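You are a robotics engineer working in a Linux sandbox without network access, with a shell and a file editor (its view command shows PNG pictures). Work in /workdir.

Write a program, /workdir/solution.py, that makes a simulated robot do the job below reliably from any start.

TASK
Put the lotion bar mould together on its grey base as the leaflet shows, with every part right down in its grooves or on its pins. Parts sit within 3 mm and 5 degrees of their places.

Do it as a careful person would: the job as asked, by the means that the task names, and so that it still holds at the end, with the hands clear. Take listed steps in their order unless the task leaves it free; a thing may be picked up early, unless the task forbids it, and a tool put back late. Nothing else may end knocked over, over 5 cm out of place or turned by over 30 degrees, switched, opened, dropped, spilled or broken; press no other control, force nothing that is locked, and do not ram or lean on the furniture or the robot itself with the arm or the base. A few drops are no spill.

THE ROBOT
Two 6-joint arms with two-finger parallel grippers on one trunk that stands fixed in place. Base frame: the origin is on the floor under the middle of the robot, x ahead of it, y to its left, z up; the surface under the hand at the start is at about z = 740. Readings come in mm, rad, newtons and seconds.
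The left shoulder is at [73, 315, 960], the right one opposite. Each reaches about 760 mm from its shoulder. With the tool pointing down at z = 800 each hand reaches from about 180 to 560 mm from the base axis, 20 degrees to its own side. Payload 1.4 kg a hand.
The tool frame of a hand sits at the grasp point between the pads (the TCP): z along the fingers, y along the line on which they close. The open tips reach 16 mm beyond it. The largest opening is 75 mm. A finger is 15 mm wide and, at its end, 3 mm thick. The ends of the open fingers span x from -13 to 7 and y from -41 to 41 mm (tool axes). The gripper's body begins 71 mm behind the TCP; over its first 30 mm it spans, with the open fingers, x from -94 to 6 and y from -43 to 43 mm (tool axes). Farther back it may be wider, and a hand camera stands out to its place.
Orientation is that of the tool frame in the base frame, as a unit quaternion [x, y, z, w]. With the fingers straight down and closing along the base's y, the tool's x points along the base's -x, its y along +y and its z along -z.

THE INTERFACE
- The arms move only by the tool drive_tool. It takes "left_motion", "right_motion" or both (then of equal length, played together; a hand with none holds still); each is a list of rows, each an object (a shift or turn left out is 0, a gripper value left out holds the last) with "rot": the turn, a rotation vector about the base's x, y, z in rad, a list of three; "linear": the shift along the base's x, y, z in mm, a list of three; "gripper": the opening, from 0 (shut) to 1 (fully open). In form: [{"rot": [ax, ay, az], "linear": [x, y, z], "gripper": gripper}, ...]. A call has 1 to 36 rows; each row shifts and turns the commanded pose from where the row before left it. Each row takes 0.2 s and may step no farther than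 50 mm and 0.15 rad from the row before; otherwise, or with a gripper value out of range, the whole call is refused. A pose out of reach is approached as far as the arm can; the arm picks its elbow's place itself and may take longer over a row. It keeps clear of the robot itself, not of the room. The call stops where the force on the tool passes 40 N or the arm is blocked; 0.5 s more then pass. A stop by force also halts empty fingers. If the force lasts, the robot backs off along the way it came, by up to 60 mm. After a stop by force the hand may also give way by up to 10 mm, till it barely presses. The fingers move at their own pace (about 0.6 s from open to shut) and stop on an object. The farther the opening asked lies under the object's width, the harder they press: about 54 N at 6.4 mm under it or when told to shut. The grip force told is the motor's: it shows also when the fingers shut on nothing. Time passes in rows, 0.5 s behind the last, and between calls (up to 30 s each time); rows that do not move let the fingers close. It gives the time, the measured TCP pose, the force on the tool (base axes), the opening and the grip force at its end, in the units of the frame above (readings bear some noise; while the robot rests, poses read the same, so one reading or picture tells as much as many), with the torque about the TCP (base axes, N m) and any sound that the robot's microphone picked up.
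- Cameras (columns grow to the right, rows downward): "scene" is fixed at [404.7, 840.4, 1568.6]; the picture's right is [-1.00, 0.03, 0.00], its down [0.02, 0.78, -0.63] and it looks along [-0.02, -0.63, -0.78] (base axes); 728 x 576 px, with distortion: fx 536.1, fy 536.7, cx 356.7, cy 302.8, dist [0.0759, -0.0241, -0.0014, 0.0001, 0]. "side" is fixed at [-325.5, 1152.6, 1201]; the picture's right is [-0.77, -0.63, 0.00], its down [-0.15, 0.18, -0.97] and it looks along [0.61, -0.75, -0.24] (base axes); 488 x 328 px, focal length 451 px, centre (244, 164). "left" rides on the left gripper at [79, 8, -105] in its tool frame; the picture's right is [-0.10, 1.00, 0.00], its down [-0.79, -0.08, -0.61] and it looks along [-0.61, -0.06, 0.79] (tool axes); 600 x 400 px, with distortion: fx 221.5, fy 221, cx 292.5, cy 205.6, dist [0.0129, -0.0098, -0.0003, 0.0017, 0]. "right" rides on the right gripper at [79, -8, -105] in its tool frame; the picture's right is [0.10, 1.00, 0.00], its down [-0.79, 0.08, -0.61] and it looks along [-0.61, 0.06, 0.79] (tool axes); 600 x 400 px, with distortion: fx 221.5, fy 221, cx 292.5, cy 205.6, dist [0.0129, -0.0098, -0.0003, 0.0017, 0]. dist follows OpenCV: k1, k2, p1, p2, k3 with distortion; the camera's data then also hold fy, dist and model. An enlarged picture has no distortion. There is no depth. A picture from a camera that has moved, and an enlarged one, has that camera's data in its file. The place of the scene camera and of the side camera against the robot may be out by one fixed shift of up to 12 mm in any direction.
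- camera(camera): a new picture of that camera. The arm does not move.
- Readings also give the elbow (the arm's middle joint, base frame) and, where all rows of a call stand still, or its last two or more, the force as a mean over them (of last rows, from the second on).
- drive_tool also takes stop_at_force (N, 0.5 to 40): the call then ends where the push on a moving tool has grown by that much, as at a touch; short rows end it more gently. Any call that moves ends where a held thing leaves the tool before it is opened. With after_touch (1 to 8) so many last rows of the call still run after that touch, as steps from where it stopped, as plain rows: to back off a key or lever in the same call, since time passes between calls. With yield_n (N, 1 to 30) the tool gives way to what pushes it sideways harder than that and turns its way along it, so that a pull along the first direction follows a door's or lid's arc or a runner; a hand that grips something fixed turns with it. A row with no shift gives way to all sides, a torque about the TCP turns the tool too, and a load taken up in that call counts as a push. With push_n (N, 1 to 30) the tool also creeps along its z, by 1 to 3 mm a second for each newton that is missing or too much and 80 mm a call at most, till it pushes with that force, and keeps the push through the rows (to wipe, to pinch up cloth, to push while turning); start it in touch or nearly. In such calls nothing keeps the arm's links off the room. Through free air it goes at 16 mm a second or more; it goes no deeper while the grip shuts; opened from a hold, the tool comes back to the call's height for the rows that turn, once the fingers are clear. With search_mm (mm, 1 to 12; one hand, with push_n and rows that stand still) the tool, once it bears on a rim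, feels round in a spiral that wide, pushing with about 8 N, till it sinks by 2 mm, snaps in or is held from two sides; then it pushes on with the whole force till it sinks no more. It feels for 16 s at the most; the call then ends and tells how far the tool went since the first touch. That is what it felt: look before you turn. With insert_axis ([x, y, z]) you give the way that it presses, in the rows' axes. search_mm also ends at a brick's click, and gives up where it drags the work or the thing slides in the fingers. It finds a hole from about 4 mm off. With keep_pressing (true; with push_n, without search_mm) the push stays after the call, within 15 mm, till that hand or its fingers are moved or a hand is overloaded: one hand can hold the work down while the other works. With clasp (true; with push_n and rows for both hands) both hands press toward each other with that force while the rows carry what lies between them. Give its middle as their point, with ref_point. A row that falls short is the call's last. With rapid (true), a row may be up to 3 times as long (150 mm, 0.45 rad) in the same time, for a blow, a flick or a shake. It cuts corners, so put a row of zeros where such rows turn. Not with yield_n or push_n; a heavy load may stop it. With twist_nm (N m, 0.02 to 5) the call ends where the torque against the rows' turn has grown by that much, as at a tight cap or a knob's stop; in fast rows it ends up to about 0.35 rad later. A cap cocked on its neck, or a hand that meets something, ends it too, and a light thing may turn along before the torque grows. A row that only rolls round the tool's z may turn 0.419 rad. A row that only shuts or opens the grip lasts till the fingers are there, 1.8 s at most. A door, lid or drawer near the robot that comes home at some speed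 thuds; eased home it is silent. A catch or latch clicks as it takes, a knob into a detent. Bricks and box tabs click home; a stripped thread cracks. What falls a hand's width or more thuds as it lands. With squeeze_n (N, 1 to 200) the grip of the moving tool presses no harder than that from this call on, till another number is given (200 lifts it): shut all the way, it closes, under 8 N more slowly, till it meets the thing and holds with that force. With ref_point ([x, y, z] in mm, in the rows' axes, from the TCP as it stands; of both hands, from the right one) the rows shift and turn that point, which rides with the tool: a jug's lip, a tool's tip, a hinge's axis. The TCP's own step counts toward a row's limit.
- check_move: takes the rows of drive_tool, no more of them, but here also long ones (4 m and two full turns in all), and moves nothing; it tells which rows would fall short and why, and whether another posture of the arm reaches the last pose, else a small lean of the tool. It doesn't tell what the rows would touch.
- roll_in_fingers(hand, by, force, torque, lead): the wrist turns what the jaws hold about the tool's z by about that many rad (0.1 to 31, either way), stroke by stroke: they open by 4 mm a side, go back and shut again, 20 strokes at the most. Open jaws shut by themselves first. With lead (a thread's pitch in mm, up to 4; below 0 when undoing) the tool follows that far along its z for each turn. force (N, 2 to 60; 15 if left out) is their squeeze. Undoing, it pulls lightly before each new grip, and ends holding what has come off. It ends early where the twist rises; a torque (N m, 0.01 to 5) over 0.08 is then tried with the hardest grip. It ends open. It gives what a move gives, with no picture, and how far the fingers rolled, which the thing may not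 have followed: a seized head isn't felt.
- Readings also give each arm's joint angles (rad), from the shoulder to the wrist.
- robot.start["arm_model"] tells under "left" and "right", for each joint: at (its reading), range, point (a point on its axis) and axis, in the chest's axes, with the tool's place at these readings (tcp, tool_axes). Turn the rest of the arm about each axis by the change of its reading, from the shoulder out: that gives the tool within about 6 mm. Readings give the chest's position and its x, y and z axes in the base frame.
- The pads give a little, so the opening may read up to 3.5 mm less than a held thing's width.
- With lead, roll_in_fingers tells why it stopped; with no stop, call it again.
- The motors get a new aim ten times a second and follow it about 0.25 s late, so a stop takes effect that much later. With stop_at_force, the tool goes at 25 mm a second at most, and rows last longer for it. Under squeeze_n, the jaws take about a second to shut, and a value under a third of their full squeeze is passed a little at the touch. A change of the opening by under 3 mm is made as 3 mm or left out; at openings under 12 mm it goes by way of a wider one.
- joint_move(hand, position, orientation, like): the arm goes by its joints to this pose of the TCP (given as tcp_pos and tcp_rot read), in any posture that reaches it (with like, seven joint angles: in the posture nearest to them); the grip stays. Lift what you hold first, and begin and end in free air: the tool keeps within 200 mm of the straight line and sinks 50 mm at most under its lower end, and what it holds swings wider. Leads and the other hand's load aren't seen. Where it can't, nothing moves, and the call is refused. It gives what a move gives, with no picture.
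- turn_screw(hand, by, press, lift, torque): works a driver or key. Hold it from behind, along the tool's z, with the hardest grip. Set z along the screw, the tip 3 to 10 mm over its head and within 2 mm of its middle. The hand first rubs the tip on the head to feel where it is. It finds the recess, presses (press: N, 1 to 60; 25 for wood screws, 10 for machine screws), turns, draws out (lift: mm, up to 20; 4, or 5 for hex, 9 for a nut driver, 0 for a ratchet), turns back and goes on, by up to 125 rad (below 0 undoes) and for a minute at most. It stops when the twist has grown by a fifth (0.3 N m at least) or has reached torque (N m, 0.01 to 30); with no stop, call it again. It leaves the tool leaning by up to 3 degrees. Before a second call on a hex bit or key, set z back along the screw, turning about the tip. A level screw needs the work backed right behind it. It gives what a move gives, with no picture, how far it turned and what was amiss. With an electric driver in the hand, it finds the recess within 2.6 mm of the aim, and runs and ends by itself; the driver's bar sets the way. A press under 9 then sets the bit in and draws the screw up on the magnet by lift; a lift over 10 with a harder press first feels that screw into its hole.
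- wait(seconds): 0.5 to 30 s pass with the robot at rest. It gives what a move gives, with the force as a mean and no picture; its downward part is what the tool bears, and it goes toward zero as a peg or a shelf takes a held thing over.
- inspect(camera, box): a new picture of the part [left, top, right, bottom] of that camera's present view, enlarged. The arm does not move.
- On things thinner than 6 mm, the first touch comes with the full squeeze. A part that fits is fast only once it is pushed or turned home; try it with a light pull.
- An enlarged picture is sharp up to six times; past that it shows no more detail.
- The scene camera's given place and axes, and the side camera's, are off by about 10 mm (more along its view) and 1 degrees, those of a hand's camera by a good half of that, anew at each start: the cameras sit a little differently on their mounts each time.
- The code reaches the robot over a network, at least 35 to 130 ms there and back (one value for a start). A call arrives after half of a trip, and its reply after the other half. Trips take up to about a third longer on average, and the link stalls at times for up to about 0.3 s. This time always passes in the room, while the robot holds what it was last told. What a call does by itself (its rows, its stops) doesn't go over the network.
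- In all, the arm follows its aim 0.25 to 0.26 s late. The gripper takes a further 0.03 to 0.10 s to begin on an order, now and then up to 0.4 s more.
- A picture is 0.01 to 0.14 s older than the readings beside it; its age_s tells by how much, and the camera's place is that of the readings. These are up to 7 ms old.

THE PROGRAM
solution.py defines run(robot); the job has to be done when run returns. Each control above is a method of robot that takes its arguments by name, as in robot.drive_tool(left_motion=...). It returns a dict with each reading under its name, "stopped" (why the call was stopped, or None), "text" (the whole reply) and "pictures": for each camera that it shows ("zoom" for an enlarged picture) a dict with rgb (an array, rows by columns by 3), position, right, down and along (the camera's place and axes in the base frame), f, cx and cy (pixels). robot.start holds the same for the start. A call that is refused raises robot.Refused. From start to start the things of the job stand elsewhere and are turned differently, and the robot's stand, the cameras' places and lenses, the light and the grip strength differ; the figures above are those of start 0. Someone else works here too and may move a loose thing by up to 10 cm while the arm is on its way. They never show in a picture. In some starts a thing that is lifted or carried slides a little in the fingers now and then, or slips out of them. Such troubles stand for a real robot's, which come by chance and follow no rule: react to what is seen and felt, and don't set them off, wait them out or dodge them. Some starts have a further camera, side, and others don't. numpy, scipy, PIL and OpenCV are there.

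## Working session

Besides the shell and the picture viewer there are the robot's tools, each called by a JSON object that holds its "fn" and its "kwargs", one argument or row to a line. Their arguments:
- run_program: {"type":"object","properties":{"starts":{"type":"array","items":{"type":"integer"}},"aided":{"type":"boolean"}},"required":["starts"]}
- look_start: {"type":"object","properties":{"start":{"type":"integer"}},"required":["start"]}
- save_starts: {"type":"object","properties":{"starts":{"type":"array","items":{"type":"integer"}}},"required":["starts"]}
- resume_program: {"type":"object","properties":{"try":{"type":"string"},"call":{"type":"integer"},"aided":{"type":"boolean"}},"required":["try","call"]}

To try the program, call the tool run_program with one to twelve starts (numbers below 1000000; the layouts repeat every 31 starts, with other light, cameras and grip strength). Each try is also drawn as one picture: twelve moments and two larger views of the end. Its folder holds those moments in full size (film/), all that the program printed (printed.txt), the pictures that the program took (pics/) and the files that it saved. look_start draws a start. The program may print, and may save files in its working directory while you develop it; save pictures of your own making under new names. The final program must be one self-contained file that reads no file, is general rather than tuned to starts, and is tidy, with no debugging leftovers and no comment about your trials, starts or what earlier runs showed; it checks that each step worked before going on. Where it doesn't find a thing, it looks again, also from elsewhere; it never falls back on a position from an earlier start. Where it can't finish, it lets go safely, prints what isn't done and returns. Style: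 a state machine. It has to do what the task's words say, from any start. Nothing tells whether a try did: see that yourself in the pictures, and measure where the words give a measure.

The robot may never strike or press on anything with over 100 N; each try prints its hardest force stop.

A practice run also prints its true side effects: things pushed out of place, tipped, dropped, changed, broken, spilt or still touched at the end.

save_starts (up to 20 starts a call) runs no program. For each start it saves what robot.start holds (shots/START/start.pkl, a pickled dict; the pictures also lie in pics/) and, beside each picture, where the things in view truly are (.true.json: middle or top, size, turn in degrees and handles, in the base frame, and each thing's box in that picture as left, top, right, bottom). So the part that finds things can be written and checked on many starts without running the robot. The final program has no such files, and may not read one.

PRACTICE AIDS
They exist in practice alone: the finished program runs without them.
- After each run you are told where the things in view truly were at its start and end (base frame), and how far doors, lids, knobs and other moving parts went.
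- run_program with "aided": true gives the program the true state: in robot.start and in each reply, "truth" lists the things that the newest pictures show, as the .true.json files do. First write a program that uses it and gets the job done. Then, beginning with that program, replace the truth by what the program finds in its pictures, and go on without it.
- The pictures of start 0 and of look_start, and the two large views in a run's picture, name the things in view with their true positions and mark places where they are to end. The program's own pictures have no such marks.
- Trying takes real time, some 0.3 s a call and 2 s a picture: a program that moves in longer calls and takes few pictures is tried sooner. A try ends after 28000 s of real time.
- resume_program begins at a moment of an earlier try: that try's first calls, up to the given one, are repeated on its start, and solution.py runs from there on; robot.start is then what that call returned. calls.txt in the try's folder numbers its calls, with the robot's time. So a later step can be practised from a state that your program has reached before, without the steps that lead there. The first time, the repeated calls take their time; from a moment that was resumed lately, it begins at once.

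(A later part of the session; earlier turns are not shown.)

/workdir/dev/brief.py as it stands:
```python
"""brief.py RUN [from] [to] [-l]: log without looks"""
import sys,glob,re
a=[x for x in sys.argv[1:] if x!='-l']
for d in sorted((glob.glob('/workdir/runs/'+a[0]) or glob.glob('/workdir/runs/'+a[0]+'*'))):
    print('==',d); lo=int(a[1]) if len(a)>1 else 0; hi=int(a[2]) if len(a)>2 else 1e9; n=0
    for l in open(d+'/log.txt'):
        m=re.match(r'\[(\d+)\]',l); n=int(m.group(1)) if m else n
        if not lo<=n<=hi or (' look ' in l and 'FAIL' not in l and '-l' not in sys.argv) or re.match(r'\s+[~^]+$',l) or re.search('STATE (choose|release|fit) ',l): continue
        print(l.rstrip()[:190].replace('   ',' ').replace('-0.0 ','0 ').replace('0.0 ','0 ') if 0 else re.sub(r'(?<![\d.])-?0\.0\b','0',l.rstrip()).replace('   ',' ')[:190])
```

```bash
cd /workdir; python3 dev/brief.py 024_start3 583 760 | cut -c1-175
```

```text
== /workdir/runs/024_start3
[583] STATE pick t=671 real=1069 right pink divider at (-0.3 -195.2 0.1 | 0 0.1 0) seat (0 27.0 20.0 | 0 0 0) cost 12 approach (-9.2 0 41.9 | 0 -29.0 0) open 18 depth 15
[596] STATE route t=688 real=1090
[602] move to (1.2 0.2 53.1 | 0 -5.0 -0.1) got (-0.1 0.3 51.6 | 0.1 -4.8 -0.1) hand (-7.0 0.1 35.7 | 0.2 -27.7 0.1) m0.70/120 Fz -0.5
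[605] move to (1.3 0.2 53.1 | 0 -5.0 -0.1) got (1.8 -0.8 51.4 | 0.1 -5.1 -0.3) hand (-8.0 0.2 36.6 | 0.1 -27.6 0.3) m0.89/128 Fz -1.7
[608] move to (1.3 0.2 43.6 | 0 -5.0 -0.1) got (2.7 0.6 42.7 | 0 -4.8 -0.1) hand (-8.3 0.2 37.2 | 0 -27.8 0.3) m0.85/119 Fz 1.0
[611] move to (-1.0 0.2 40.2 | 0 -3.5 -0.1) got (1.4 0.5 41.3 | 0.2 -3.9 0.1) hand (-8.4 0.2 37.3 | 0.1 -27.8 0.3) m0.91/106 Fz 0.4
[614] move to (-0.8 0.1 35.5 | 0 -0.3 -0.1) got (4.5 1.0 44.0 | 0.3 -2.0 -0.2) hand (-8.4 0.2 37.3 | 0.1 -27.8 0.3) m0.80/140 Fz 1.5
[617] move to (-1.0 0 40.2 | 0 -3.5 -0.1) got (4.2 0.4 41.7 | 0.3 -3.7 -0.2) hand (-8.4 0.1 37.4 | 0.1 -27.8 0.3) m0.91/120 Fz -0.2
[620] move to (-0.9 0 35.5 | 0 -0.3 -0.1) got (3.7 1.2 44.1 | 0.2 -1.8 0) hand (-8.4 0.1 37.3 | 0.1 -27.7 0.3) m0.81/143 Fz 0.8
[623] move to (-1.0 -0.1 40.2 | 0 -3.5 -0.1) got (2.7 -0.1 41.5 | 0.2 -3.7 -0.2) hand (-8.4 0.1 37.3 | 0.1 -27.7 0.3) m0.88/122 Fz 0.1
[626] move to (-0.9 -0.1 35.5 | 0 -0.3 -0.1) got (2.0 0.8 44.4 | 0.2 -1.7 0.1) hand (-8.4 0.1 37.3 | 0 -27.7 0.3) m0.82/132 Fz 3.2
[629] move to (-0.9 -0.1 40.2 | 0 -3.5 -0.2) got (1.7 0.6 41.7 | 0.2 -3.6 0) hand (-8.4 0.2 37.3 | 0 -27.7 0.3) m0.90/109 Fz -0.8
[632] move to (-0.8 -0.1 35.5 | 0 -0.3 -0.2) got (2.6 1.5 44.5 | 0.1 -1.6 0) hand (-8.4 0.2 37.3 | 0 -27.6 0.3) m0.84/136 Fz 0.8
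[635] move to (-0.9 -0.1 40.2 | 0 -3.5 -0.2) got (3.4 0.2 41.5 | 0.3 -3.8 -0.4) hand (-8.4 0.2 37.3 | 0 -27.6 0.3) m0.91/118 Fz 1.4
[638] move to (-0.8 0 35.5 | 0 -0.3 -0.2) got (2.8 1.0 43.8 | -0.3 -2.2 0) hand (-8.4 0.2 37.3 | 0 -27.6 0.3) m0.85/129 Fz 0.3
[641] move to (-1.0 -0.1 40.2 | 0 -3.5 -0.2) got (2.6 -0.2 41.5 | 0.3 -3.8 -0.1) hand (-8.4 0.1 37.3 | 0.1 -27.6 0.3) m0.92/117 Fz -0.9
[644] move to (-0.9 0 35.5 | 0 -0.3 -0.2) got (2.2 1.0 44.6 | 0 -1.6 -0.2) hand (-8.4 0.1 37.3 | 0.1 -27.5 0.3) m0.85/135 Fz 1.9
[647] move to (-1.0 0 40.2 | 0 -3.5 -0.2) got (3.3 0 41.5 | 0.4 -3.9 -0.5) hand (-8.4 0.1 37.2 | 0.1 -27.5 0.3) m0.87/118 Fz 1.1
[650] move to (-0.9 0 35.5 | 0 -0.3 -0.2) got (2.6 1.0 43.8 | 0 -2.2 -0.1) hand (-8.4 0.1 37.3 | 0.1 -27.5 0.3) m0.86/139 Fz 0.7
[653] move to (-1.0 -0.1 40.2 | 0 -3.5 -0.2) got (3.4 0.1 41.7 | 0.4 -3.8 -0.3) hand (-8.4 0.1 37.2 | 0 -27.5 0.3) m0.87/119 Fz -0.6
[656] move to (-0.9 -0.1 35.5 | 0 -0.3 -0.2) got (2.5 1.0 44.2 | -0.1 -2.0 0) hand (-8.4 0.2 37.2 | 0 -27.5 0.3) m0.83/136 Fz 0.7
[659] move to (-1.0 -0.1 40.2 | 0 -3.5 -0.2) got (2.0 0 41.9 | 0.4 -3.6 -0.4) hand (-8.4 0.1 37.2 | 0 -27.5 0.3) m0.86/113 Fz 0.3
[662] move to (-0.9 -0.1 35.5 | 0 -0.3 -0.2) got (2.1 1.0 44.4 | -0.1 -1.8 0.1) hand (-8.4 0.2 37.2 | 0 -27.4 0.3) m0.84/134 Fz 0
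[665] move to (-1.0 -0.1 40.2 | 0 -3.5 -0.1) got (3.3 -0.2 41.6 | 0.2 -3.9 -0.3) hand (-8.4 0.2 37.2 | 0 -27.4 0.3) m0.88/116 Fz -1.9
[668] move to (-0.9 0 35.5 | 0 -0.3 -0.2) got (4.0 0.9 44.1 | 0.2 -2.1 -0.1) hand (-8.4 0.2 37.2 | 0 -27.4 0.3) m0.83/133 Fz 0.5
[668] PRINT Trouble in state fit: the far end of the pink divider does not go in
[668] STATE recover t=746 real=1291
[669] STATE survey t=747 real=1294
[679] STATE route t=756 real=1311
[685] move to (1.3 0 53.1 | 0 -5.0 -0.1) got (0.2 -0.3 51.0 | -0.1 -4.7 0) hand (-8.5 0.2 37.3 | 0 -27.4 0.4) m0.83/137 Fz -0.1
[688] move to (1.4 0 53.1 | 0 -5.0 -0.2) got (0.5 -1.5 50.6 | -0.2 -4.8 -0.2) hand (-8.5 0.2 37.3 | 0.1 -27.4 0.4) m0.86/140 Fz -1.7
[691] move to (1.4 0 53.1 | 0 -5.0 -0.2) got (0.7 -1.1 52.1 | -0.2 -4.8 -0.2) hand (-8.5 0.2 37.3 | 0.1 -27.4 0.4) m0.85/143 Fz -2.4
[694] move to (1.4 0 43.6 | 0 -5.0 -0.2) got (1.7 0.2 43.7 | -0.1 -4.9 -0.2) hand (-8.5 0.2 37.3 | 0.1 -27.5 0.4) m0.89/112 Fz -0.2
[697] move to (-0.9 0 40.2 | 0 -3.5 -0.1) got (-1.6 0.6 41.8 | -0.2 -3.7 0) hand (-8.4 0.2 37.3 | 0.1 -27.4 0.4) m0.85/110 Fz -0.1
[700] move to (-1.0 0 35.5 | 0 -0.3 -0.1) got (-1.4 0.1 37.1 | -0.3 -0.7 -0.1) hand (-8.4 0.2 37.3 | 0.1 -27.4 0.3) m0.81/106 Fz -0.9
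[703] move to (0 0 -3.0 | 0 0 0) got (-0.3 0.4 4.3 | 0 -0.4 -0.1) hand (-8.4 0.1 37.3 | 0.1 -27.4 0.3) m0.84/69 Fz 3.5
[706] move to (0 0 -0.7 | 0 0 0) got (-0.2 0.2 4.2 | 0.3 -0.3 -0.2) hand (-8.4 0.1 37.3 | 0.1 -27.4 0.3) m0.82/64 Fz 1.7
[709] move to (0 0 -0.8 | 0 0 0) got (-0.3 -0.1 4.3 | -0.2 -0.3 0) hand (-8.3 0.1 37.3 | 0.2 -27.4 0.2) m0.82/68 Fz 0.4
[712] move to (0 0 -0.7 | 0 0 0) got (-0.4 0 3.9 | -0.2 -0.6 -0.1) hand (-8.3 0.1 37.3 | 0.2 -27.3 0.2) m0.86/61 Fz 0.4
[715] move to (0 0 -1.1 | 0 0 0) got (-0.5 -0.4 4.0 | 0.1 -0.5 -0.2) hand (-8.3 0.1 37.3 | 0.2 -27.3 0.2) m0.87/62 Fz 0.9
[718] move to (0 0 -1.0 | 0 0 0) got (-0.6 0.1 4.0 | 0.1 -0.4 -0.1) hand (-8.2 0.1 37.3 | 0.2 -27.3 0.2) m0.89/59 Fz 1.6
[721] move to (0 0 -1.0 | 0 0 0) got (-0.6 0.2 3.7 | 0 -0.6 -0.2) hand (-8.2 0.1 37.4 | 0.2 -27.2 0.2) m0.84/58 Fz 0.7
[724] move to (0 0 -1.3 | 0 0 0) got (-0.7 -0.4 4.1 | -0.1 -0.2 -0.2) hand (-8.2 0.1 37.4 | 0.2 -27.2 0.2) m0.88/58 Fz 1.5
[727] move to (0 0 -0.9 | 0 0 0) got (-0.8 -0.4 4.1 | -0.3 -0.3 -0.1) hand (-8.1 0.1 37.4 | 0.2 -27.2 0.2) m0.85/60 Fz 0.5
[730] move to (0 0 -0.9 | 0 0 0) got (-1.0 -0.3 4.0 | 0 -0.2 -0.3) hand (-8.1 0.1 37.4 | 0.2 -27.2 0.2) m0.90/59 Fz 0.3
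[733] move to (0 0 -1.0 | 0 0 0) got (-1.0 0 3.9 | -0.1 -0.2 -0.1) hand (-8.1 0.1 37.4 | 0.2 -27.2 0.2) m0.85/67 Fz 1.1
[736] move to (0 0 -1.1 | 0 0 0) got (-1.2 0.1 3.7 | 0.1 -0.3 -0.3) hand (-8.0 0.1 37.5 | 0.2 -27.1 0.2) m0.87/60 Fz 0.2
[739] move to (0 0 -1.3 | 0 0 0) got (-1.1 0 3.9 | 0.1 -0.2 -0.2) hand (-8.0 0 37.5 | 0.2 -27.1 0.2) m0.85/59 Fz 1.7
[742] move to (0 0 -1.1 | 0 0 0) got (-1.0 -0.1 4.1 | 0 0 -0.2) hand (-8.0 0.1 37.5 | 0.2 -27.1 0.2) m0.82/68 Fz 1.6
[742] PRINT Trouble in state fit: the pink divider does not go right down
[742] STATE recover t=864 real=1641
[744] STATE survey t=867 real=1648
[754] STATE route t=876 real=1667
[760] move to (1.2 0 53.1 | 0 -5.0 -0.2) got (0.2 -0.4 51.4 | -0.2 -5.0 -0.2) hand (-10.0 0.3 43.3 | -0.2 -26.6 0.4) m0.84/102 Fz -0.1
```

```bash
cd /workdir; python3 dev/brief.py 024_start0 150 580 | cut -c1-175
```

```text
== /workdir/runs/024_start0
[154] STATE pick t=220 real=331 left corner post at (-28.0 392.0 0 | 0.1 0.1 0) seat (-87.0 87.0 8.0 | 0 0 0) cost 0 approach (-3.6 0 49.0 | 0 -12.0 0) open 30 depth 34
[170] STATE route t=237 real=348
[176] move to (1.0 1.0 27.1 | 4.0 -4.0 0) got (0.6 0.9 27.3 | 3.9 -4.0 -0.3) hand (-3.9 0.1 48.9 | 0.1 -12.1 0.1) m0.81/254 Fz 2.5
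[179] move to (1.0 1.0 17.1 | 4.0 -4.0 0) got (0 1.8 16.7 | 4.1 -3.9 -0.2) hand (-3.9 0.1 48.9 | 0.1 -12.1 0.1) m0.81/247 Fz 1.2
[182] move to (-1.5 -1.5 5.3 | 1.0 -1.0 0) got (0 0 5.0 | 1.5 -1.1 -0.1) hand (-3.9 0.1 48.9 | 0.1 -12.2 0) m0.84/230 Fz 0.5
[185] move to (0 0 -3.0 | 0 0 0) got (0.6 0 -0.4 | 0.1 -0.3 0.1) hand (-4.0 0.1 48.9 | 0.1 -12.2 0) m0.80/209 Fz 3.6
[194] STATE pick t=261 real=393 left corner post at (28.4 391.8 0.1 | 0 0.1 -0.3) seat (87.0 87.0 8.0 | 0 0 0) cost 0 approach (-3.6 0 49.0 | 0 -12.0 0) open 30 depth 34
[210] STATE route t=276 real=411
[216] move to (1.0 1.0 27.1 | 4.0 -4.0 0) got (-0.1 -0.5 26.5 | 3.7 -3.6 -0.2) hand (-2.4 0.1 47.6 | 0 -11.6 0.5) m0.79/247 Fz 0.9
[219] move to (1.0 1.0 17.1 | 4.0 -4.0 0) got (0.4 0.8 15.2 | 4.0 -4.1 -0.2) hand (-2.3 0 47.5 | 0 -11.5 0.6) m0.76/249 Fz 0.1
[222] move to (1.0 1.0 17.1 | 4.0 -4.0 0) got (0.2 0.6 16.9 | 4.0 -4.0 0) hand (-2.2 0 47.5 | 0.1 -11.4 0.7) m0.77/248 Fz -0.1
[225] move to (-1.5 -1.5 5.3 | 1.0 -1.0 0) got (-0.6 0 4.3 | 1.6 -1.4 -0.1) hand (-2.1 0 47.4 | 0.1 -11.4 0.8) m0.76/222 Fz -0.2
[228] move to (0 0 -3.0 | 0 0 0) got (-0.3 0 0.5 | 0 -0.1 0.2) hand (-2.1 0 47.4 | 0.1 -11.4 0.8) m0.78/206 Fz -0.4
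[237] STATE pick t=302 real=460 left wall at (47.0 148.7 0 | -0.1 0 178.2) seat (87.0 0 20.0 | 0 0 -90.0) cost 1 approach (17.2 0 37.8 | 28.2 0 177.8) open 30 depth 20
[250] STATE route t=316 real=477
[256] move to (1.1 0.1 53.1 | 0 -5.0 0.1) got (1.8 -0.6 52.2 | 0.1 -4.6 -0.1) hand (-17.0 0 37.6 | -0.1 -18.5 -0.1) m0.60/262 Fz -2.6
[259] move to (1.1 0.1 43.6 | 0 -5.0 0.1) got (1.1 -0.7 41.7 | -0.2 -4.9 0) hand (-17.0 0 37.6 | -0.1 -18.5 -0.1) m0.49/237 Fz -0.5
[262] move to (-1.4 -0.1 40.2 | 0 -3.5 0.3) got (-3.0 0.2 40.5 | -0.2 -3.5 0.5) hand (-17.0 0 37.6 | -0.1 -18.5 -0.1) m0.42/223 Fz -0.7
[265] move to (-1.2 -0.1 35.5 | 0 -0.3 0.2) got (-0.6 -0.4 35.4 | -0.1 -0.8 0) hand (-17.0 0 37.6 | 0 -18.5 -0.1) m0.48/231 Fz -1.2
[268] move to (0 0 -3.0 | 0 0 0) got (0.2 0.5 1.0 | 0.2 -0.4 0) hand (-17.0 0 37.6 | -0.1 -18.5 -0.1) m0.75/128 Fz 1.3
[277] STATE pick t=343 real=531 left wall at (0 195.8 0 | 0.1 -0.1 0) seat (0 87.0 20.0 | 0 0 0) cost 0 approach (-15.6 0 38.0 | 0 -12.0 0) open 30 depth 20
[290] STATE route t=359 real=548
[296] move to (0.9 -0.1 53.1 | 0 -5.0 0) got (-1.2 -0.8 53.8 | 0.4 -4.6 -0.3) hand (-16.2 0.1 38.1 | -0.2 -11.9 0.1) m0.78/249 Fz 0.1
[299] move to (0.9 -0.2 53.1 | 0 -5.0 0) got (-1.3 -0.7 52.4 | 0.4 -4.7 -0.2) hand (-16.2 0.1 38.1 | -0.3 -11.9 0) m0.78/246 Fz -0.8
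[302] move to (1.0 -0.2 53.1 | 0 -5.0 0) got (0.7 -0.9 52.5 | 0.2 -5.1 -0.1) hand (-16.2 0.1 38.1 | -0.3 -11.9 0) m0.78/248 Fz -0.7
[305] move to (1.0 -0.2 43.6 | 0 -5.0 0) got (1.1 0.9 44.6 | 0 -5.4 0) hand (-16.2 0.1 38.0 | -0.3 -11.9 0) m0.80/241 Fz -0.5
[308] move to (-1.3 0 40.2 | 0 -3.5 -0.1) got (-1.9 1.2 38.3 | 0.1 -3.5 0.1) hand (-16.2 0.1 38.0 | -0.3 -11.9 0) m0.82/220 Fz -0.4
[311] move to (-1.2 0.1 35.5 | 0 -0.3 -0.2) got (-2.5 0.6 33.6 | -0.2 -0.5 0) hand (-16.2 0.1 38.0 | -0.2 -11.9 0) m0.83/221 Fz -1.6
[314] move to (0 0 -3.0 | 0 0 0) got (-2.2 0.5 8.6 | 0 0 0) hand (-16.2 0.1 38.0 | -0.3 -11.9 0) m0.79/175 Fz 6.0
[317] move to (0 0 3.6 | 0 0 0) got (-2.1 0.4 7.5 | -0.3 -0.1 0) hand (-16.2 0.1 38.0 | -0.2 -11.9 0) m0.88/173 Fz 3.1
[320] move to (0 0 2.5 | 0 0 0) got (-2.1 0.5 7.2 | 0.3 0.3 0.1) hand (-16.3 0.1 38.0 | -0.2 -12.1 -0.1) m0.82/171 Fz 2.3
[323] move to (0 0 2.2 | 0 0 0) got (-1.8 0.3 6.9 | -0.9 0.4 0.2) hand (-16.5 0.1 37.9 | -0.2 -12.3 -0.1) m0.86/171 Fz 3.2
[326] move to (0 0 1.9 | 0 0 0) got (-2.0 0.5 6.2 | 0.6 1.0 0.1) hand (-16.6 0.2 37.9 | -0.3 -13.9 -0.1) m0.81/174 Fz 2.6
[329] move to (0 0 1.2 | 0 0 0) got (-2.4 0.4 6.5 | -0.3 1.4 0.1) hand (-16.3 0.1 37.4 | -0.3 -15.0 -0.1) m0.84/178 Fz 2.5
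[332] move to (0 0 1.5 | 0 0 0) got (-2.5 0.4 6.3 | -0.6 1.1 0.1) hand (-16.3 0.1 37.2 | -0.2 -16.3 -0.1) m0.92/171 Fz 3.4
[335] move to (0 0 1.3 | 0 0 0) got (-2.7 0.4 6.5 | 0.5 1.5 0.1) hand (-16.3 0 37.0 | -0.2 -17.7 -0.1) m0.87/162 Fz 4.5
[338] move to (0 0 1.5 | 0 0 0) got (-2.2 0.3 6.4 | -0.6 0.7 0.2) hand (-16.4 0.1 36.9 | -0.2 -18.0 -0.1) m0.87/162 Fz 4.1
[341] move to (0 0 1.4 | 0 0 0) got (-2.5 0.4 6.1 | 0.1 1.0 0.1) hand (-16.5 0.1 36.8 | -0.2 -19.4 -0.1) m0.92/152 Fz 4.0
[344] move to (0 0 1.1 | 0 0 0) got (-2.9 0.4 5.7 | 0.2 1.8 0.2) hand (-16.5 0.1 36.6 | -0.2 -20.8 -0.1) m0.95/157 Fz 2.0
[347] move to (0 0 0.7 | 0 0 0) got (-2.3 0.3 6.0 | -0.3 0.4 0.1) hand (-16.6 0.1 36.5 | -0.2 -21.3 -0.1) m0.91/151 Fz 3.9
[350] move to (0 0 1.0 | 0 0 0) got (-2.1 0.4 6.2 | 0.4 0.4 0.1) hand (-16.8 0.1 36.4 | -0.2 -21.6 -0.1) m0.68/156 Fz 2.3
[353] move to (0 0 1.2 | 0 0 0) got (-2.1 0.2 5.7 | -0.7 0.5 0.2) hand (-16.9 0 36.4 | -0.2 -21.9 -0.2) m0.87/158 Fz 1.0
[353] PRINT Trouble in state fit: the wall does not go right down
[353] STATE recover t=462 real=824
[355] STATE survey t=466 real=830
[364] STATE route t=472 real=844
[370] move to (1.1 0.2 53.1 | 0 -5.0 0.4) got (1.5 0.2 47.9 | 0.4 -2.6 0.6) hand (-21.5 -0.2 47.2 | 0.1 -28.2 -0.2) m0.79/262 Fz -0.9
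[373] move to (1.1 0.2 53.1 | 0 -5.0 0.4) got (0.4 -0.1 52.7 | -0.2 -4.6 0.5) hand (-21.6 -0.1 47.3 | 0.1 -28.3 -0.1) m0.90/272 Fz -1.3
[376] move to (1.1 0.1 43.6 | 0 -5.0 0.3) got (0.3 -0.4 43.2 | -0.2 -4.6 0.3) hand (-21.6 0 47.3 | 0.1 -28.3 -0.1) m0.87/244 Fz 1.0
[379] move to (-1.2 -0.1 40.2 | 0 -3.5 0.3) got (-1.6 -0.6 38.5 | 0.1 -3.4 0.1) hand (-21.6 0 47.3 | 0 -28.3 -0.1) m0.86/231 Fz -0.7
[382] move to (-1.6 0 35.5 | 0 -0.3 0.3) got (-2.6 -0.4 33.3 | 0.2 -0.4 0.2) hand (-21.6 0 47.3 | 0 -28.3 -0.1) m0.86/229 Fz -1.7
[385] move to (0 0 -3.0 | 0 0 0) got (-0.1 0.1 0.8 | 0.1 -0.4 0.2) hand (-21.7 0 47.3 | 0 -28.4 -0.1) m0.80/110 Fz 2.7
[394] STATE search t=499 real=892
[397] guess wall near [44. -7.] score 10.5 match 0.96 par 13 (42.3 -6.4 19.4 | 0 0.1 -92.9) mid [42. -6. 40.]
[400] guess wall near [44. -7.] score 13.2 match 0.95 par 53 (42.3 -5.9 20.1 | 0 0 -92.9) mid [42. -6. 41.]
[400] STATE pick t=513 real=914 left wall at (0.3 294.3 0.1 | 0.5 -0.1 -0.1) seat (-87.0 0 20.0 | 0 0 90.0) cost 0 approach (-15.6 0 38.0 | 0 -12.0 0) open 30 depth 20
[413] STATE route t=534 real=932
[419] move to (1.9 0 53.1 | 0 -5.0 0.1) got (1.5 -0.1 52.0 | -0.1 -4.5 -0.3) hand (-14.7 0 38.0 | 0.1 -12.2 0.1) m0.72/256 Fz 0.4
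[422] move to (1.9 0 43.6 | 0 -5.0 0.1) got (1.6 -0.1 42.4 | -0.1 -4.7 0) hand (-14.6 0.1 38.0 | 0 -12.1 0) m0.72/237 Fz 0.1
[425] move to (-0.6 -0.1 40.2 | 0 -3.5 0.1) got (-0.5 -0.2 38.5 | -0.2 -3.6 0.2) hand (-14.7 0.1 38.0 | 0 -12.1 0) m0.66/233 Fz -1.9
[428] move to (-0.9 -0.1 35.5 | 0 -0.3 0.1) got (-0.1 -0.1 34.6 | -0.3 -0.4 0) hand (-14.7 0.1 38.0 | 0 -12.1 0) m0.68/238 Fz -1.3
[431] move to (0 0 -3.0 | 0 0 0) got (0.5 -0.1 0 | 0 0 0) hand (-14.7 0 38.0 | 0 -12.1 0) m0.96/131 Fz 5.9
[440] STATE pick t=559 real=977 left wall at (83.4 462.3 -2.8 | -3.3 3.0 92.5) seat (0 -87.0 20.0 | 0 0 180.0) cost 16 approach (-64.2 0 36.9 | 0 -29.0 0) open 30 depth 20
[457] STATE route t=580 real=998
[463] move to (1.3 -0.2 53.1 | 0 -5.0 0) got (0 1.5 51.4 | 0.2 -4.6 0) hand (-63.7 0.1 34.8 | -0.2 -29.3 0.2) m0.84/141 Fz 1.5
[466] move to (1.2 -0.2 53.1 | 0 -5.0 0) got (0.9 0.7 53.0 | 0.1 -4.9 0) hand (-63.8 0.1 34.8 | -0.2 -29.3 0.2) m0.77/143 Fz -1.7
[469] move to (1.2 -0.2 43.6 | 0 -5.0 0) got (1.0 0.6 42.9 | 0.4 -4.8 0) hand (-63.7 0.1 34.8 | -0.2 -29.2 0.2) m0.84/114 Fz 0.6
[472] move to (-1.2 -0.1 40.2 | 0 -3.5 -0.1) got (-1.8 -0.5 39.6 | 0.3 -3.6 -0.3) hand (-63.8 0.1 34.8 | -0.2 -29.3 0.2) m0.85/107 Fz -1.7
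[475] move to (-1.6 -0.2 35.5 | 0 -0.3 0) got (-2.1 -0.6 36.1 | 0 -0.7 0) hand (-63.9 0.1 34.8 | -0.2 -29.3 0.2) m0.92/112 Fz -1.5
[478] move to (0 0 -3.0 | 0 0 0) got (0.7 0.1 0.8 | 0.1 -0.5 0.1) hand (-63.8 0.1 34.8 | -0.2 -29.2 0.2) m0.69/39 Fz 3.8
[487] STATE pick t=608 real=1052 right teal divider at (0 -147.4 0.2 | 0 0 0) seat (27.0 0 20.0 | 0 0 90.0) cost 4 approach (-20.2 0 39.9 | 0 -29.0 0) open 18 depth 17
[501] STATE route t=630 real=1075
[507] move to (1.2 -0.6 53.1 | 0 -5.0 0.1) got (3.4 0 51.4 | -0.1 -4.9 0.3) hand (-19.8 0 38.0 | 0 -28.7 0.1) m0.96/149 Fz 0.2
[510] move to (1.2 -0.6 53.1 | 0 -5.0 0.1) got (0.6 -1.3 52.1 | -0.1 -4.9 0.1) hand (-19.8 0 38.0 | 0 -28.7 0.1) m0.96/147 Fz -0.5
[513] move to (1.2 -0.6 43.6 | 0 -5.0 0.1) got (2.2 -2.9 47.8 | -0.6 -5.4 0) hand (-19.7 0 37.9 | 0 -28.7 0.1) m0.93/140 Fz 0.9
[516] move to (2.2 -2.9 51.8 | -0.6 -5.4 0) got (1.9 -2.5 49.8 | -0.4 -5.3 0.1) hand (-19.7 0 37.9 | 0 -28.7 0.1) m0.93/141 Fz -2.1
[519] move to (0.8 -0.6 53.1 | 0 -5.0 0.1) got (0.7 -0.7 50.8 | 0 -5.0 0.3) hand (-19.7 0.1 37.8 | 0 -28.6 0.1) m0.95/146 Fz -1.1
[522] move to (0.8 -0.6 53.1 | 0 -5.0 0.1) got (0.3 -0.4 51.3 | 0 -5.0 0.2) hand (-19.6 0.1 37.7 | 0 -28.6 0.2) m0.94/147 Fz -2.9
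[525] move to (0.8 -0.6 43.6 | 0 -5.0 0.1) got (1.0 -1.4 47.7 | -0.1 -4.9 0.1) hand (-19.6 0.1 37.7 | 0 -28.6 0.2) m0.93/146 Fz 2.4
[528] move to (1.0 -1.4 51.7 | -0.1 -4.9 0.1) got (1.6 -2.1 51.4 | -0.1 -5.0 0.2) hand (-19.6 0.1 37.6 | 0 -28.6 0.2) m0.95/144 Fz -1.8
[531] move to (0.8 -0.6 53.1 | 0 -5.0 0.2) got (1.2 -1.7 53.3 | -0.2 -5.1 0.2) hand (-19.6 0.1 37.6 | 0 -28.6 0.2) m0.97/145 Fz -1.6
[534] move to (0.8 -0.6 43.6 | 0 -5.0 0.2) got (1.0 -1.2 46.8 | -0.1 -5.1 0.1) hand (-19.5 0.1 37.5 | 0 -28.5 0.2) m0.93/143 Fz 0.4
[537] move to (1.0 -1.2 50.8 | -0.1 -5.1 0.1) got (0.8 -1.0 49.4 | 0 -4.9 0.1) hand (-19.5 0.1 37.5 | 0 -28.5 0.2) m0.96/145 Fz -2.0
[540] move to (0.9 -0.6 53.1 | 0 -5.0 0.2) got (0.8 -0.9 51.3 | 0.1 -4.9 0.1) hand (-19.5 0.1 37.4 | 0 -28.5 0.2) m0.95/148 Fz -1.2
[543] move to (0.8 -0.6 43.6 | 0 -5.0 0.2) got (1.4 -1.7 48.2 | -0.1 -5.1 0.1) hand (-19.4 0.1 37.4 | 0 -28.5 0.2) m0.95/145 Fz 0.9
[546] move to (1.4 -1.7 52.2 | -0.1 -5.1 0.1) got (1.0 -1.2 51.0 | 0.1 -5.0 0.1) hand (-19.4 0.1 37.3 | 0 -28.5 0.2) m0.96/147 Fz -1.5
[549] move to (0.8 -0.6 53.1 | 0 -5.0 0.2) got (-1.1 0.4 52.5 | 0 -4.8 0.3) hand (-19.4 0.1 37.3 | 0 -28.5 0.2) m0.95/144 Fz -1.2
[552] move to (0.8 -0.6 53.1 | 0 -5.0 0.2) got (1.3 -1.7 54.4 | -0.3 -5.2 0.4) hand (-19.4 0.1 37.3 | 0 -28.4 0.2) m0.97/146 Fz -1.2
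[555] move to (0.8 -0.6 43.6 | 0 -5.0 0.2) got (1.6 -2.3 45.0 | -0.5 -5.3 0.4) hand (-19.4 0.1 37.2 | 0 -28.4 0.2) m0.89/137 Fz 0.8
[558] move to (-2.1 -0.5 40.2 | 0 -3.5 0.2) got (0.8 -1.8 42.1 | -0.2 -3.9 0.4) hand (-19.3 0.1 37.2 | 0 -28.4 0.2) m0.87/139 Fz -0.8
[561] move to (-2.8 -0.5 35.5 | 0 -0.3 0.2) got (0.9 -1.4 39.0 | -0.3 -1.3 0.5) hand (-19.3 0.1 37.1 | 0 -28.4 0.2) m0.89/140 Fz 1.1
[564] move to (-3.0 -0.5 40.2 | 0 -3.5 0.2) got (-0.8 -0.1 41.5 | -0.3 -3.6 0.4) hand (-19.3 0.1 37.1 | 0 -28.4 0.2) m0.85/134 Fz -0.4
[567] move to (-1.7 -0.6 35.5 | 0 -0.3 0.2) got (-1.3 -1.2 37.5 | -0.1 -0.7 0.2) hand (-19.2 0.1 37.1 | 0 -28.3 0.2) m0.85/132 Fz -1.0
[570] move to (0 0 -3.0 | 0 0 0) got (0.9 -1.0 1.9 | -0.2 -0.4 -0.2) hand (-19.2 0.1 37.0 | 0 -28.3 0.2) m0.78/64 Fz 0.4
[573] move to (0 0 -3.1 | 0 0 0) got (0.9 -0.6 1.8 | -0.3 -0.4 -0.1) hand (-19.2 0.1 37.0 | 0 -28.3 0.2) m0.80/63 Fz 0.9
```

```bash
cd /workdir; ls; wc -l src/*; cat dev/build.py; cat dev/cfg.json; cat src/a_geometry.py
```

```text
dev
pics
runs
shots
solution.py
src
start0
summ.py
   251 src/a_geometry.py
    67 src/b_kin.py
   183 src/c_vision.py
   245 src/d_filter.py
   198 src/e_arm.py
   383 src/f_scene.py
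   282 src/g_plan.py
   343 src/h_skills.py
   279 src/i_machine.py
  2231 total
import glob
def source(): return ''.join(open(f).read() for f in sorted(glob.glob('/workdir/src/[a-z]_*.py')))
if __name__=='__main__': open('/workdir/dev/prog.py','w').write(source())
{}
"""Puts the lotion bar mould together: posts, walls, teal dividers, pink dividers, lock bars.

The hand cameras do all the sensing. Edge models of the kit are fitted to their pictures,
and one Kalman filter holds the poses of all parts along with the errors of both arms.
A state machine (class Assembly, at the end) plans, picks, fits and checks part after part.
Lengths are in mm; angles are in rad, or in degrees where a name or a docstring says so.
"""
import contextlib
import copy
import functools
import itertools
from collections import namedtuple

import cv2
import numpy as np
from scipy.spatial import cKDTree
from scipy.spatial.transform import Rotation

DEG = np.pi / 180


class Trouble(Exception):
    """A step did not work; the state machine decides what to do about it."""


# ------------------------------------------------------------------ rigid motions (4 x 4)

def pose(position=(0, 0, 0), turn=(0, 0, 0)):
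    result = np.eye(4)
    result[:3, :3] = cv2.Rodrigues(np.array(turn, float))[0]
    result[:3, 3] = position
    return result


def shift(x=0.0, y=0.0, z=0.0):
    return pose((x, y, z))


def turned(x=0.0, y=0.0, z=0.0):
    """A turn by a rotation vector given in degrees."""
    return pose(turn=(x * DEG, y * DEG, z * DEG))


def inverse(motion):
    result = np.eye(4)
    result[:3, :3] = motion[:3, :3].T
    result[:3, 3] = -motion[:3, 3] @ motion[:3, :3]
    return result


def apply(motion, points):
    return np.asarray(points, float) @ motion[:3, :3].T + motion[:3, 3]


def turn_of(motion):
    return cv2.Rodrigues(np.ascontiguousarray(motion[:3, :3]))[0].ravel()


def angle_of(motion):
    return np.linalg.norm(turn_of(motion))


def heading_of(motion):
    """The direction of the x axis seen from above, in degrees."""
    return np.arctan2(motion[1, 0], motion[0, 0]) / DEG


def blend(first, second, share):
    step = inverse(first) @ second
    return first @ pose(step[:3, 3] * share, turn_of(step) * share)


def gap_between(first, second, points):
    """How far apart two poses put some points, at the most."""
    return np.linalg.norm(apply(first, points) - apply(second, points), axis=-1).max()


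def skew(v):
    return np.array([[0, -v[2], v[1]], [v[2], 0, -v[0]], [-v[1], v[0], 0]])


def adjoint(motion):
    """Carries a twist (shift, turn) from a frame's own axes into those of its surroundings."""
    result = np.zeros((6, 6))
    result[:3, :3] = result[3:, 3:] = motion[:3, :3]
    result[:3, 3:] = skew(motion[:3, 3]) @ motion[:3, :3]
    return result


def angle_about(axis, first, second):
    return np.arctan2(axis @ skew(first) @ second, first @ second - (first @ axis) * (second @ axis))


def spread(mm, degrees):
    """Standard deviations of a twist; each argument is one number or three."""
    return np.r_[np.broadcast_to(mm, 3), np.broadcast_to(degrees, 3) * DEG]


# ------------------------------------------------------------------ the kit
# A part's frame lies in the middle of its underside, with x along it and z up.

TABLE_HEIGHT, BOARD_HEIGHT = 740.0, 9.0
BASE_HALF, BASE_TOP = 102.0, 20.0
SOCKET_AT, SOCKET_HALF, SOCKET_FLOOR = 87.0, 8.6, 8.0
POST_HALF, POST_TOP, PIN_TOP, PIN_RADIUS = 7.9, 54.0, 67.0, 3.1
WALL_HALF, WALL_HEIGHT, GROOVE_AT = 7.9, 42.0, 27.0
RIM = BASE_TOP + WALL_HEIGHT
BEVEL = 0.22  # rounded edges show this far inside the faces


def box(x, y, z):
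    """Lower and upper corner from three ranges; a single number r stands for (-r, r)."""
    return np.array([sorted(r) if np.ndim(r) else (-r, r) for r in (x, y, z)], float).T


def prism_edges(outline, low, high):
    edges = []
    for a, b in zip(outline, np.roll(outline, -1, 0)):
        edges += [[(*a, high), (*b, high)], [(*a, low), (*a, high)], [(*a, low), (*b, low)]]
    return edges


def box_edges(corners):
    (x0, y0, z0), (x1, y1, z1) = corners
    return prism_edges([(x0, y0), (x1, y0), (x1, y1), (x0, y1)], z0, z1)


def ring_edges(x, radius, z):
    points = [(x + radius * np.cos(a), radius * np.sin(a), z) for a in np.linspace(0, 2 * np.pi, 13)]
    return [[a, b] for a, b in zip(points, points[1:])]


def mirrored(quarter):
    """A whole outline from its part in the first quadrant."""
    quarter = np.array(quarter, float)
    return np.r_[quarter, (quarter * (-1, 1))[::-1], -quarter, (quarter * (1, -1))[::-1]]


class Shape:
    """Edges to look for in pictures, and boxes that fill the solid."""

    def __init__(self, name, edges, boxes, headings=(0, 180), two_sided=False):
        self.name = name
        self.edges = np.array(edges, float).reshape(-1, 2, 3)
        self.boxes = np.array(boxes, float).reshape(-1, 2, 3)
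        points = np.r_[self.edges, self.boxes].reshape(-1, 3)
        self.low, self.high = points.min(0), points.max(0)
        self.middle = (self.low + self.high) / 2
        self.axis = np.eye(3)[(self.high - self.low).argmax()]
        self.upside_down = shift(z=2 * self.middle[2]) @ turned(180)
        self.symmetries = [turned(z=heading) for heading in headings]
        self.symmetries += [turn @ self.upside_down for turn in self.symmetries] * two_sided
        self.corners = np.array(list(itertools.product(*zip(self.low, self.high))))
        reach = np.maximum((self.high - self.low) / 2 - 7, 0)
        self.core = self.middle + list(itertools.product(*(np.linspace(-r, r, int(r / 4) + 1) for r in reach)))

    def edges_from(self, eye):
        """The edges, along with the outline of a post's round pin as it shows to an eye."""
        if self is not POST:
            return self.edges
        aside = PIN_RADIUS * np.array([-eye[1], eye[0]]) / (np.linalg.norm(eye[:2]) + 1e-9)
        return np.r_[self.edges, [[(*side, POST_TOP + 0.5), (*side, PIN_TOP - 1.4)] for side in (aside, -aside)]]


SIGNS = list(itertools.product((-1, 1), repeat=2))
QUARTER_TURNS = (0, 90, 180, 270)


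def base_shape():
    inner, outer = SOCKET_AT - SOCKET_HALF, SOCKET_AT + SOCKET_HALF
    height = (BEVEL, BASE_TOP - BEVEL)
    edges = box_edges(box(BASE_HALF, BASE_HALF, height))
    for sx, sy in SIGNS:
        edges += box_edges(box((sx * inner, sx * outer), (sy * inner, sy * outer), (SOCKET_FLOOR, height[1])))
    boxes = [box(BASE_HALF, BASE_HALF, (0, SOCKET_FLOOR)), box(inner, BASE_HALF, height),
             box(BASE_HALF, inner, height)]
    for s in (-1, 1):
        lip = (s * outer, s * BASE_HALF)
        boxes += [box(lip, BASE_HALF, height), box(BASE_HALF, lip, height)]
    return Shape("base", edges, boxes, QUARTER_TURNS)


def post_shape():
    half, core, height = POST_HALF, 3.07, (BEVEL, POST_TOP - BEVEL)
    corner = [(core, core, 0), (half, core, 0), (half, half, 0), (core, half, 0), (core, core, 0)]
    outline = [point[:2] for quarter in QUARTER_TURNS for point in apply(turned(z=quarter), corner)]
    edges = prism_edges(outline, *height) + ring_edges(0, 1.75, PIN_TOP) + ring_edges(0, PIN_RADIUS, PIN_TOP - 1.4)
    boxes = [box(core, core, height), box(2.2, 2.2, (BEVEL, PIN_TOP - 1.4))]
    boxes += [box((sx * core, sx * half), (sy * core, sy * half), height) for sx, sy in SIGNS]
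    return Shape("corner post", edges, boxes, QUARTER_TURNS)


def wall_shape():
    tip, end, tongue, web, height = 82.25, 78.35, 2.27, 4.37, (BEVEL, WALL_HEIGHT - BEVEL)
    near, far = GROOVE_AT - 2.65, GROOVE_AT + 2.65
    outline = mirrored([(tip, tongue), (end, tongue), (end, WALL_HALF), (far, WALL_HALF), (far, web),
                        (near, web), (near, WALL_HALF)])
    boxes = [box(tip, tongue, height), box(end, web, height), box(near, WALL_HALF, height),
             box((far, end), WALL_HALF, height), box((-far, -end), WALL_HALF, height)]
    return Shape("wall", prism_edges(outline, *height), boxes, two_sided=True)


def divider_shape(name, slots_up):
    end, half, near, far = 81.85, 1.8, GROOVE_AT - 2.7, GROOVE_AT + 2.7
    back, slot, lip = (BEVEL, 20.45, WALL_HEIGHT - BEVEL) if slots_up else (WALL_HEIGHT - BEVEL, 21.55, BEVEL)
    side = [(end, back), (end, lip), (far, lip), (far, slot), (near, slot), (near, lip)]
    outline = side + [(-x, z) for x, z in side[::-1]]
    edges = np.array(prism_edges(outline, -half, half))[:, :, [0, 2, 1]]
    boxes = [box(end, half, (back, slot))]
    boxes += [box(x, half, (back, lip)) for x in (near, (far, end), (-far, -end))]
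    return Shape(name, edges, boxes)


def bar_shape():
    solid = box(97.9, 8.87, (BEVEL, 10 - BEVEL))
    holes = [edge for x in (-SOCKET_AT, SOCKET_AT) for z in solid[:, 2] for edge in ring_edges(x, 4.6, z)]
    return Shape("lock bar", box_edges(solid) + holes, [solid], two_sided=True)


BASE, POST, WALL, BAR = base_shape(), post_shape(), wall_shape(), bar_shape()
TEAL, PINK = divider_shape("teal divider", True), divider_shape("pink divider", False)

# Where the board's holders take the parts; the board's frame lies under the base's middle.
STOWED = ([(POST, shift(x, y)) for y in (344, 392) for x in (-28, 28)]
          + [(WALL, shift(y=147 + 49 * i)) for i in range(4)]
          + [(shape, shift(y=-147 - 48 * i)) for i, shape in enumerate((TEAL, PINK, TEAL, PINK))]
          + [(BAR, shift(0, y, 8.4)) for y in (-341, -391)])


def board_shape():
    solids = [box((-159.7, 129.3), 419.3, (-BOARD_HEIGHT, 0)), box(45.7, (326.3, 409.6), (0, 8.75))]
    for shape, place in STOWED:
        y = place[1, 3]
        if shape in (TEAL, PINK):
            solids += [box((sx * 50.8, sx * 68.8), (y + sy * 2.5, y + sy * 9.8), (0, 11.75)) for sx, sy in SIGNS]
        elif shape is BAR:
            solids += [box((s * 55.3, s * 64.5), (y - 12.7, y + 12.7), (0, 8.4)) for s in (-1, 1)]
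    return Shape("board", [edge for solid in solids for edge in box_edges(solid)], solids, (0,))


BOARD = board_shape()

# The leaflet's steps: the shape of the part, and its seats in the base's frame.
ACROSS = turned(z=90)
STEPS = [
    (POST, [shift(sx * SOCKET_AT, sy * SOCKET_AT, SOCKET_FLOOR) for sx, sy in SIGNS]),
    (WALL, [turned(z=side) @ shift(0, SOCKET_AT, BASE_TOP) for side in QUARTER_TURNS]),
    (TEAL, [shift(s * GROOVE_AT, 0, BASE_TOP) @ ACROSS for s in (1, -1)]),
    (PINK, [shift(0, s * GROOVE_AT, BASE_TOP) for s in (1, -1)]),
    (BAR, [shift(s * SOCKET_AT, 0, RIM) @ ACROSS for s in (1, -1)]),
]
```

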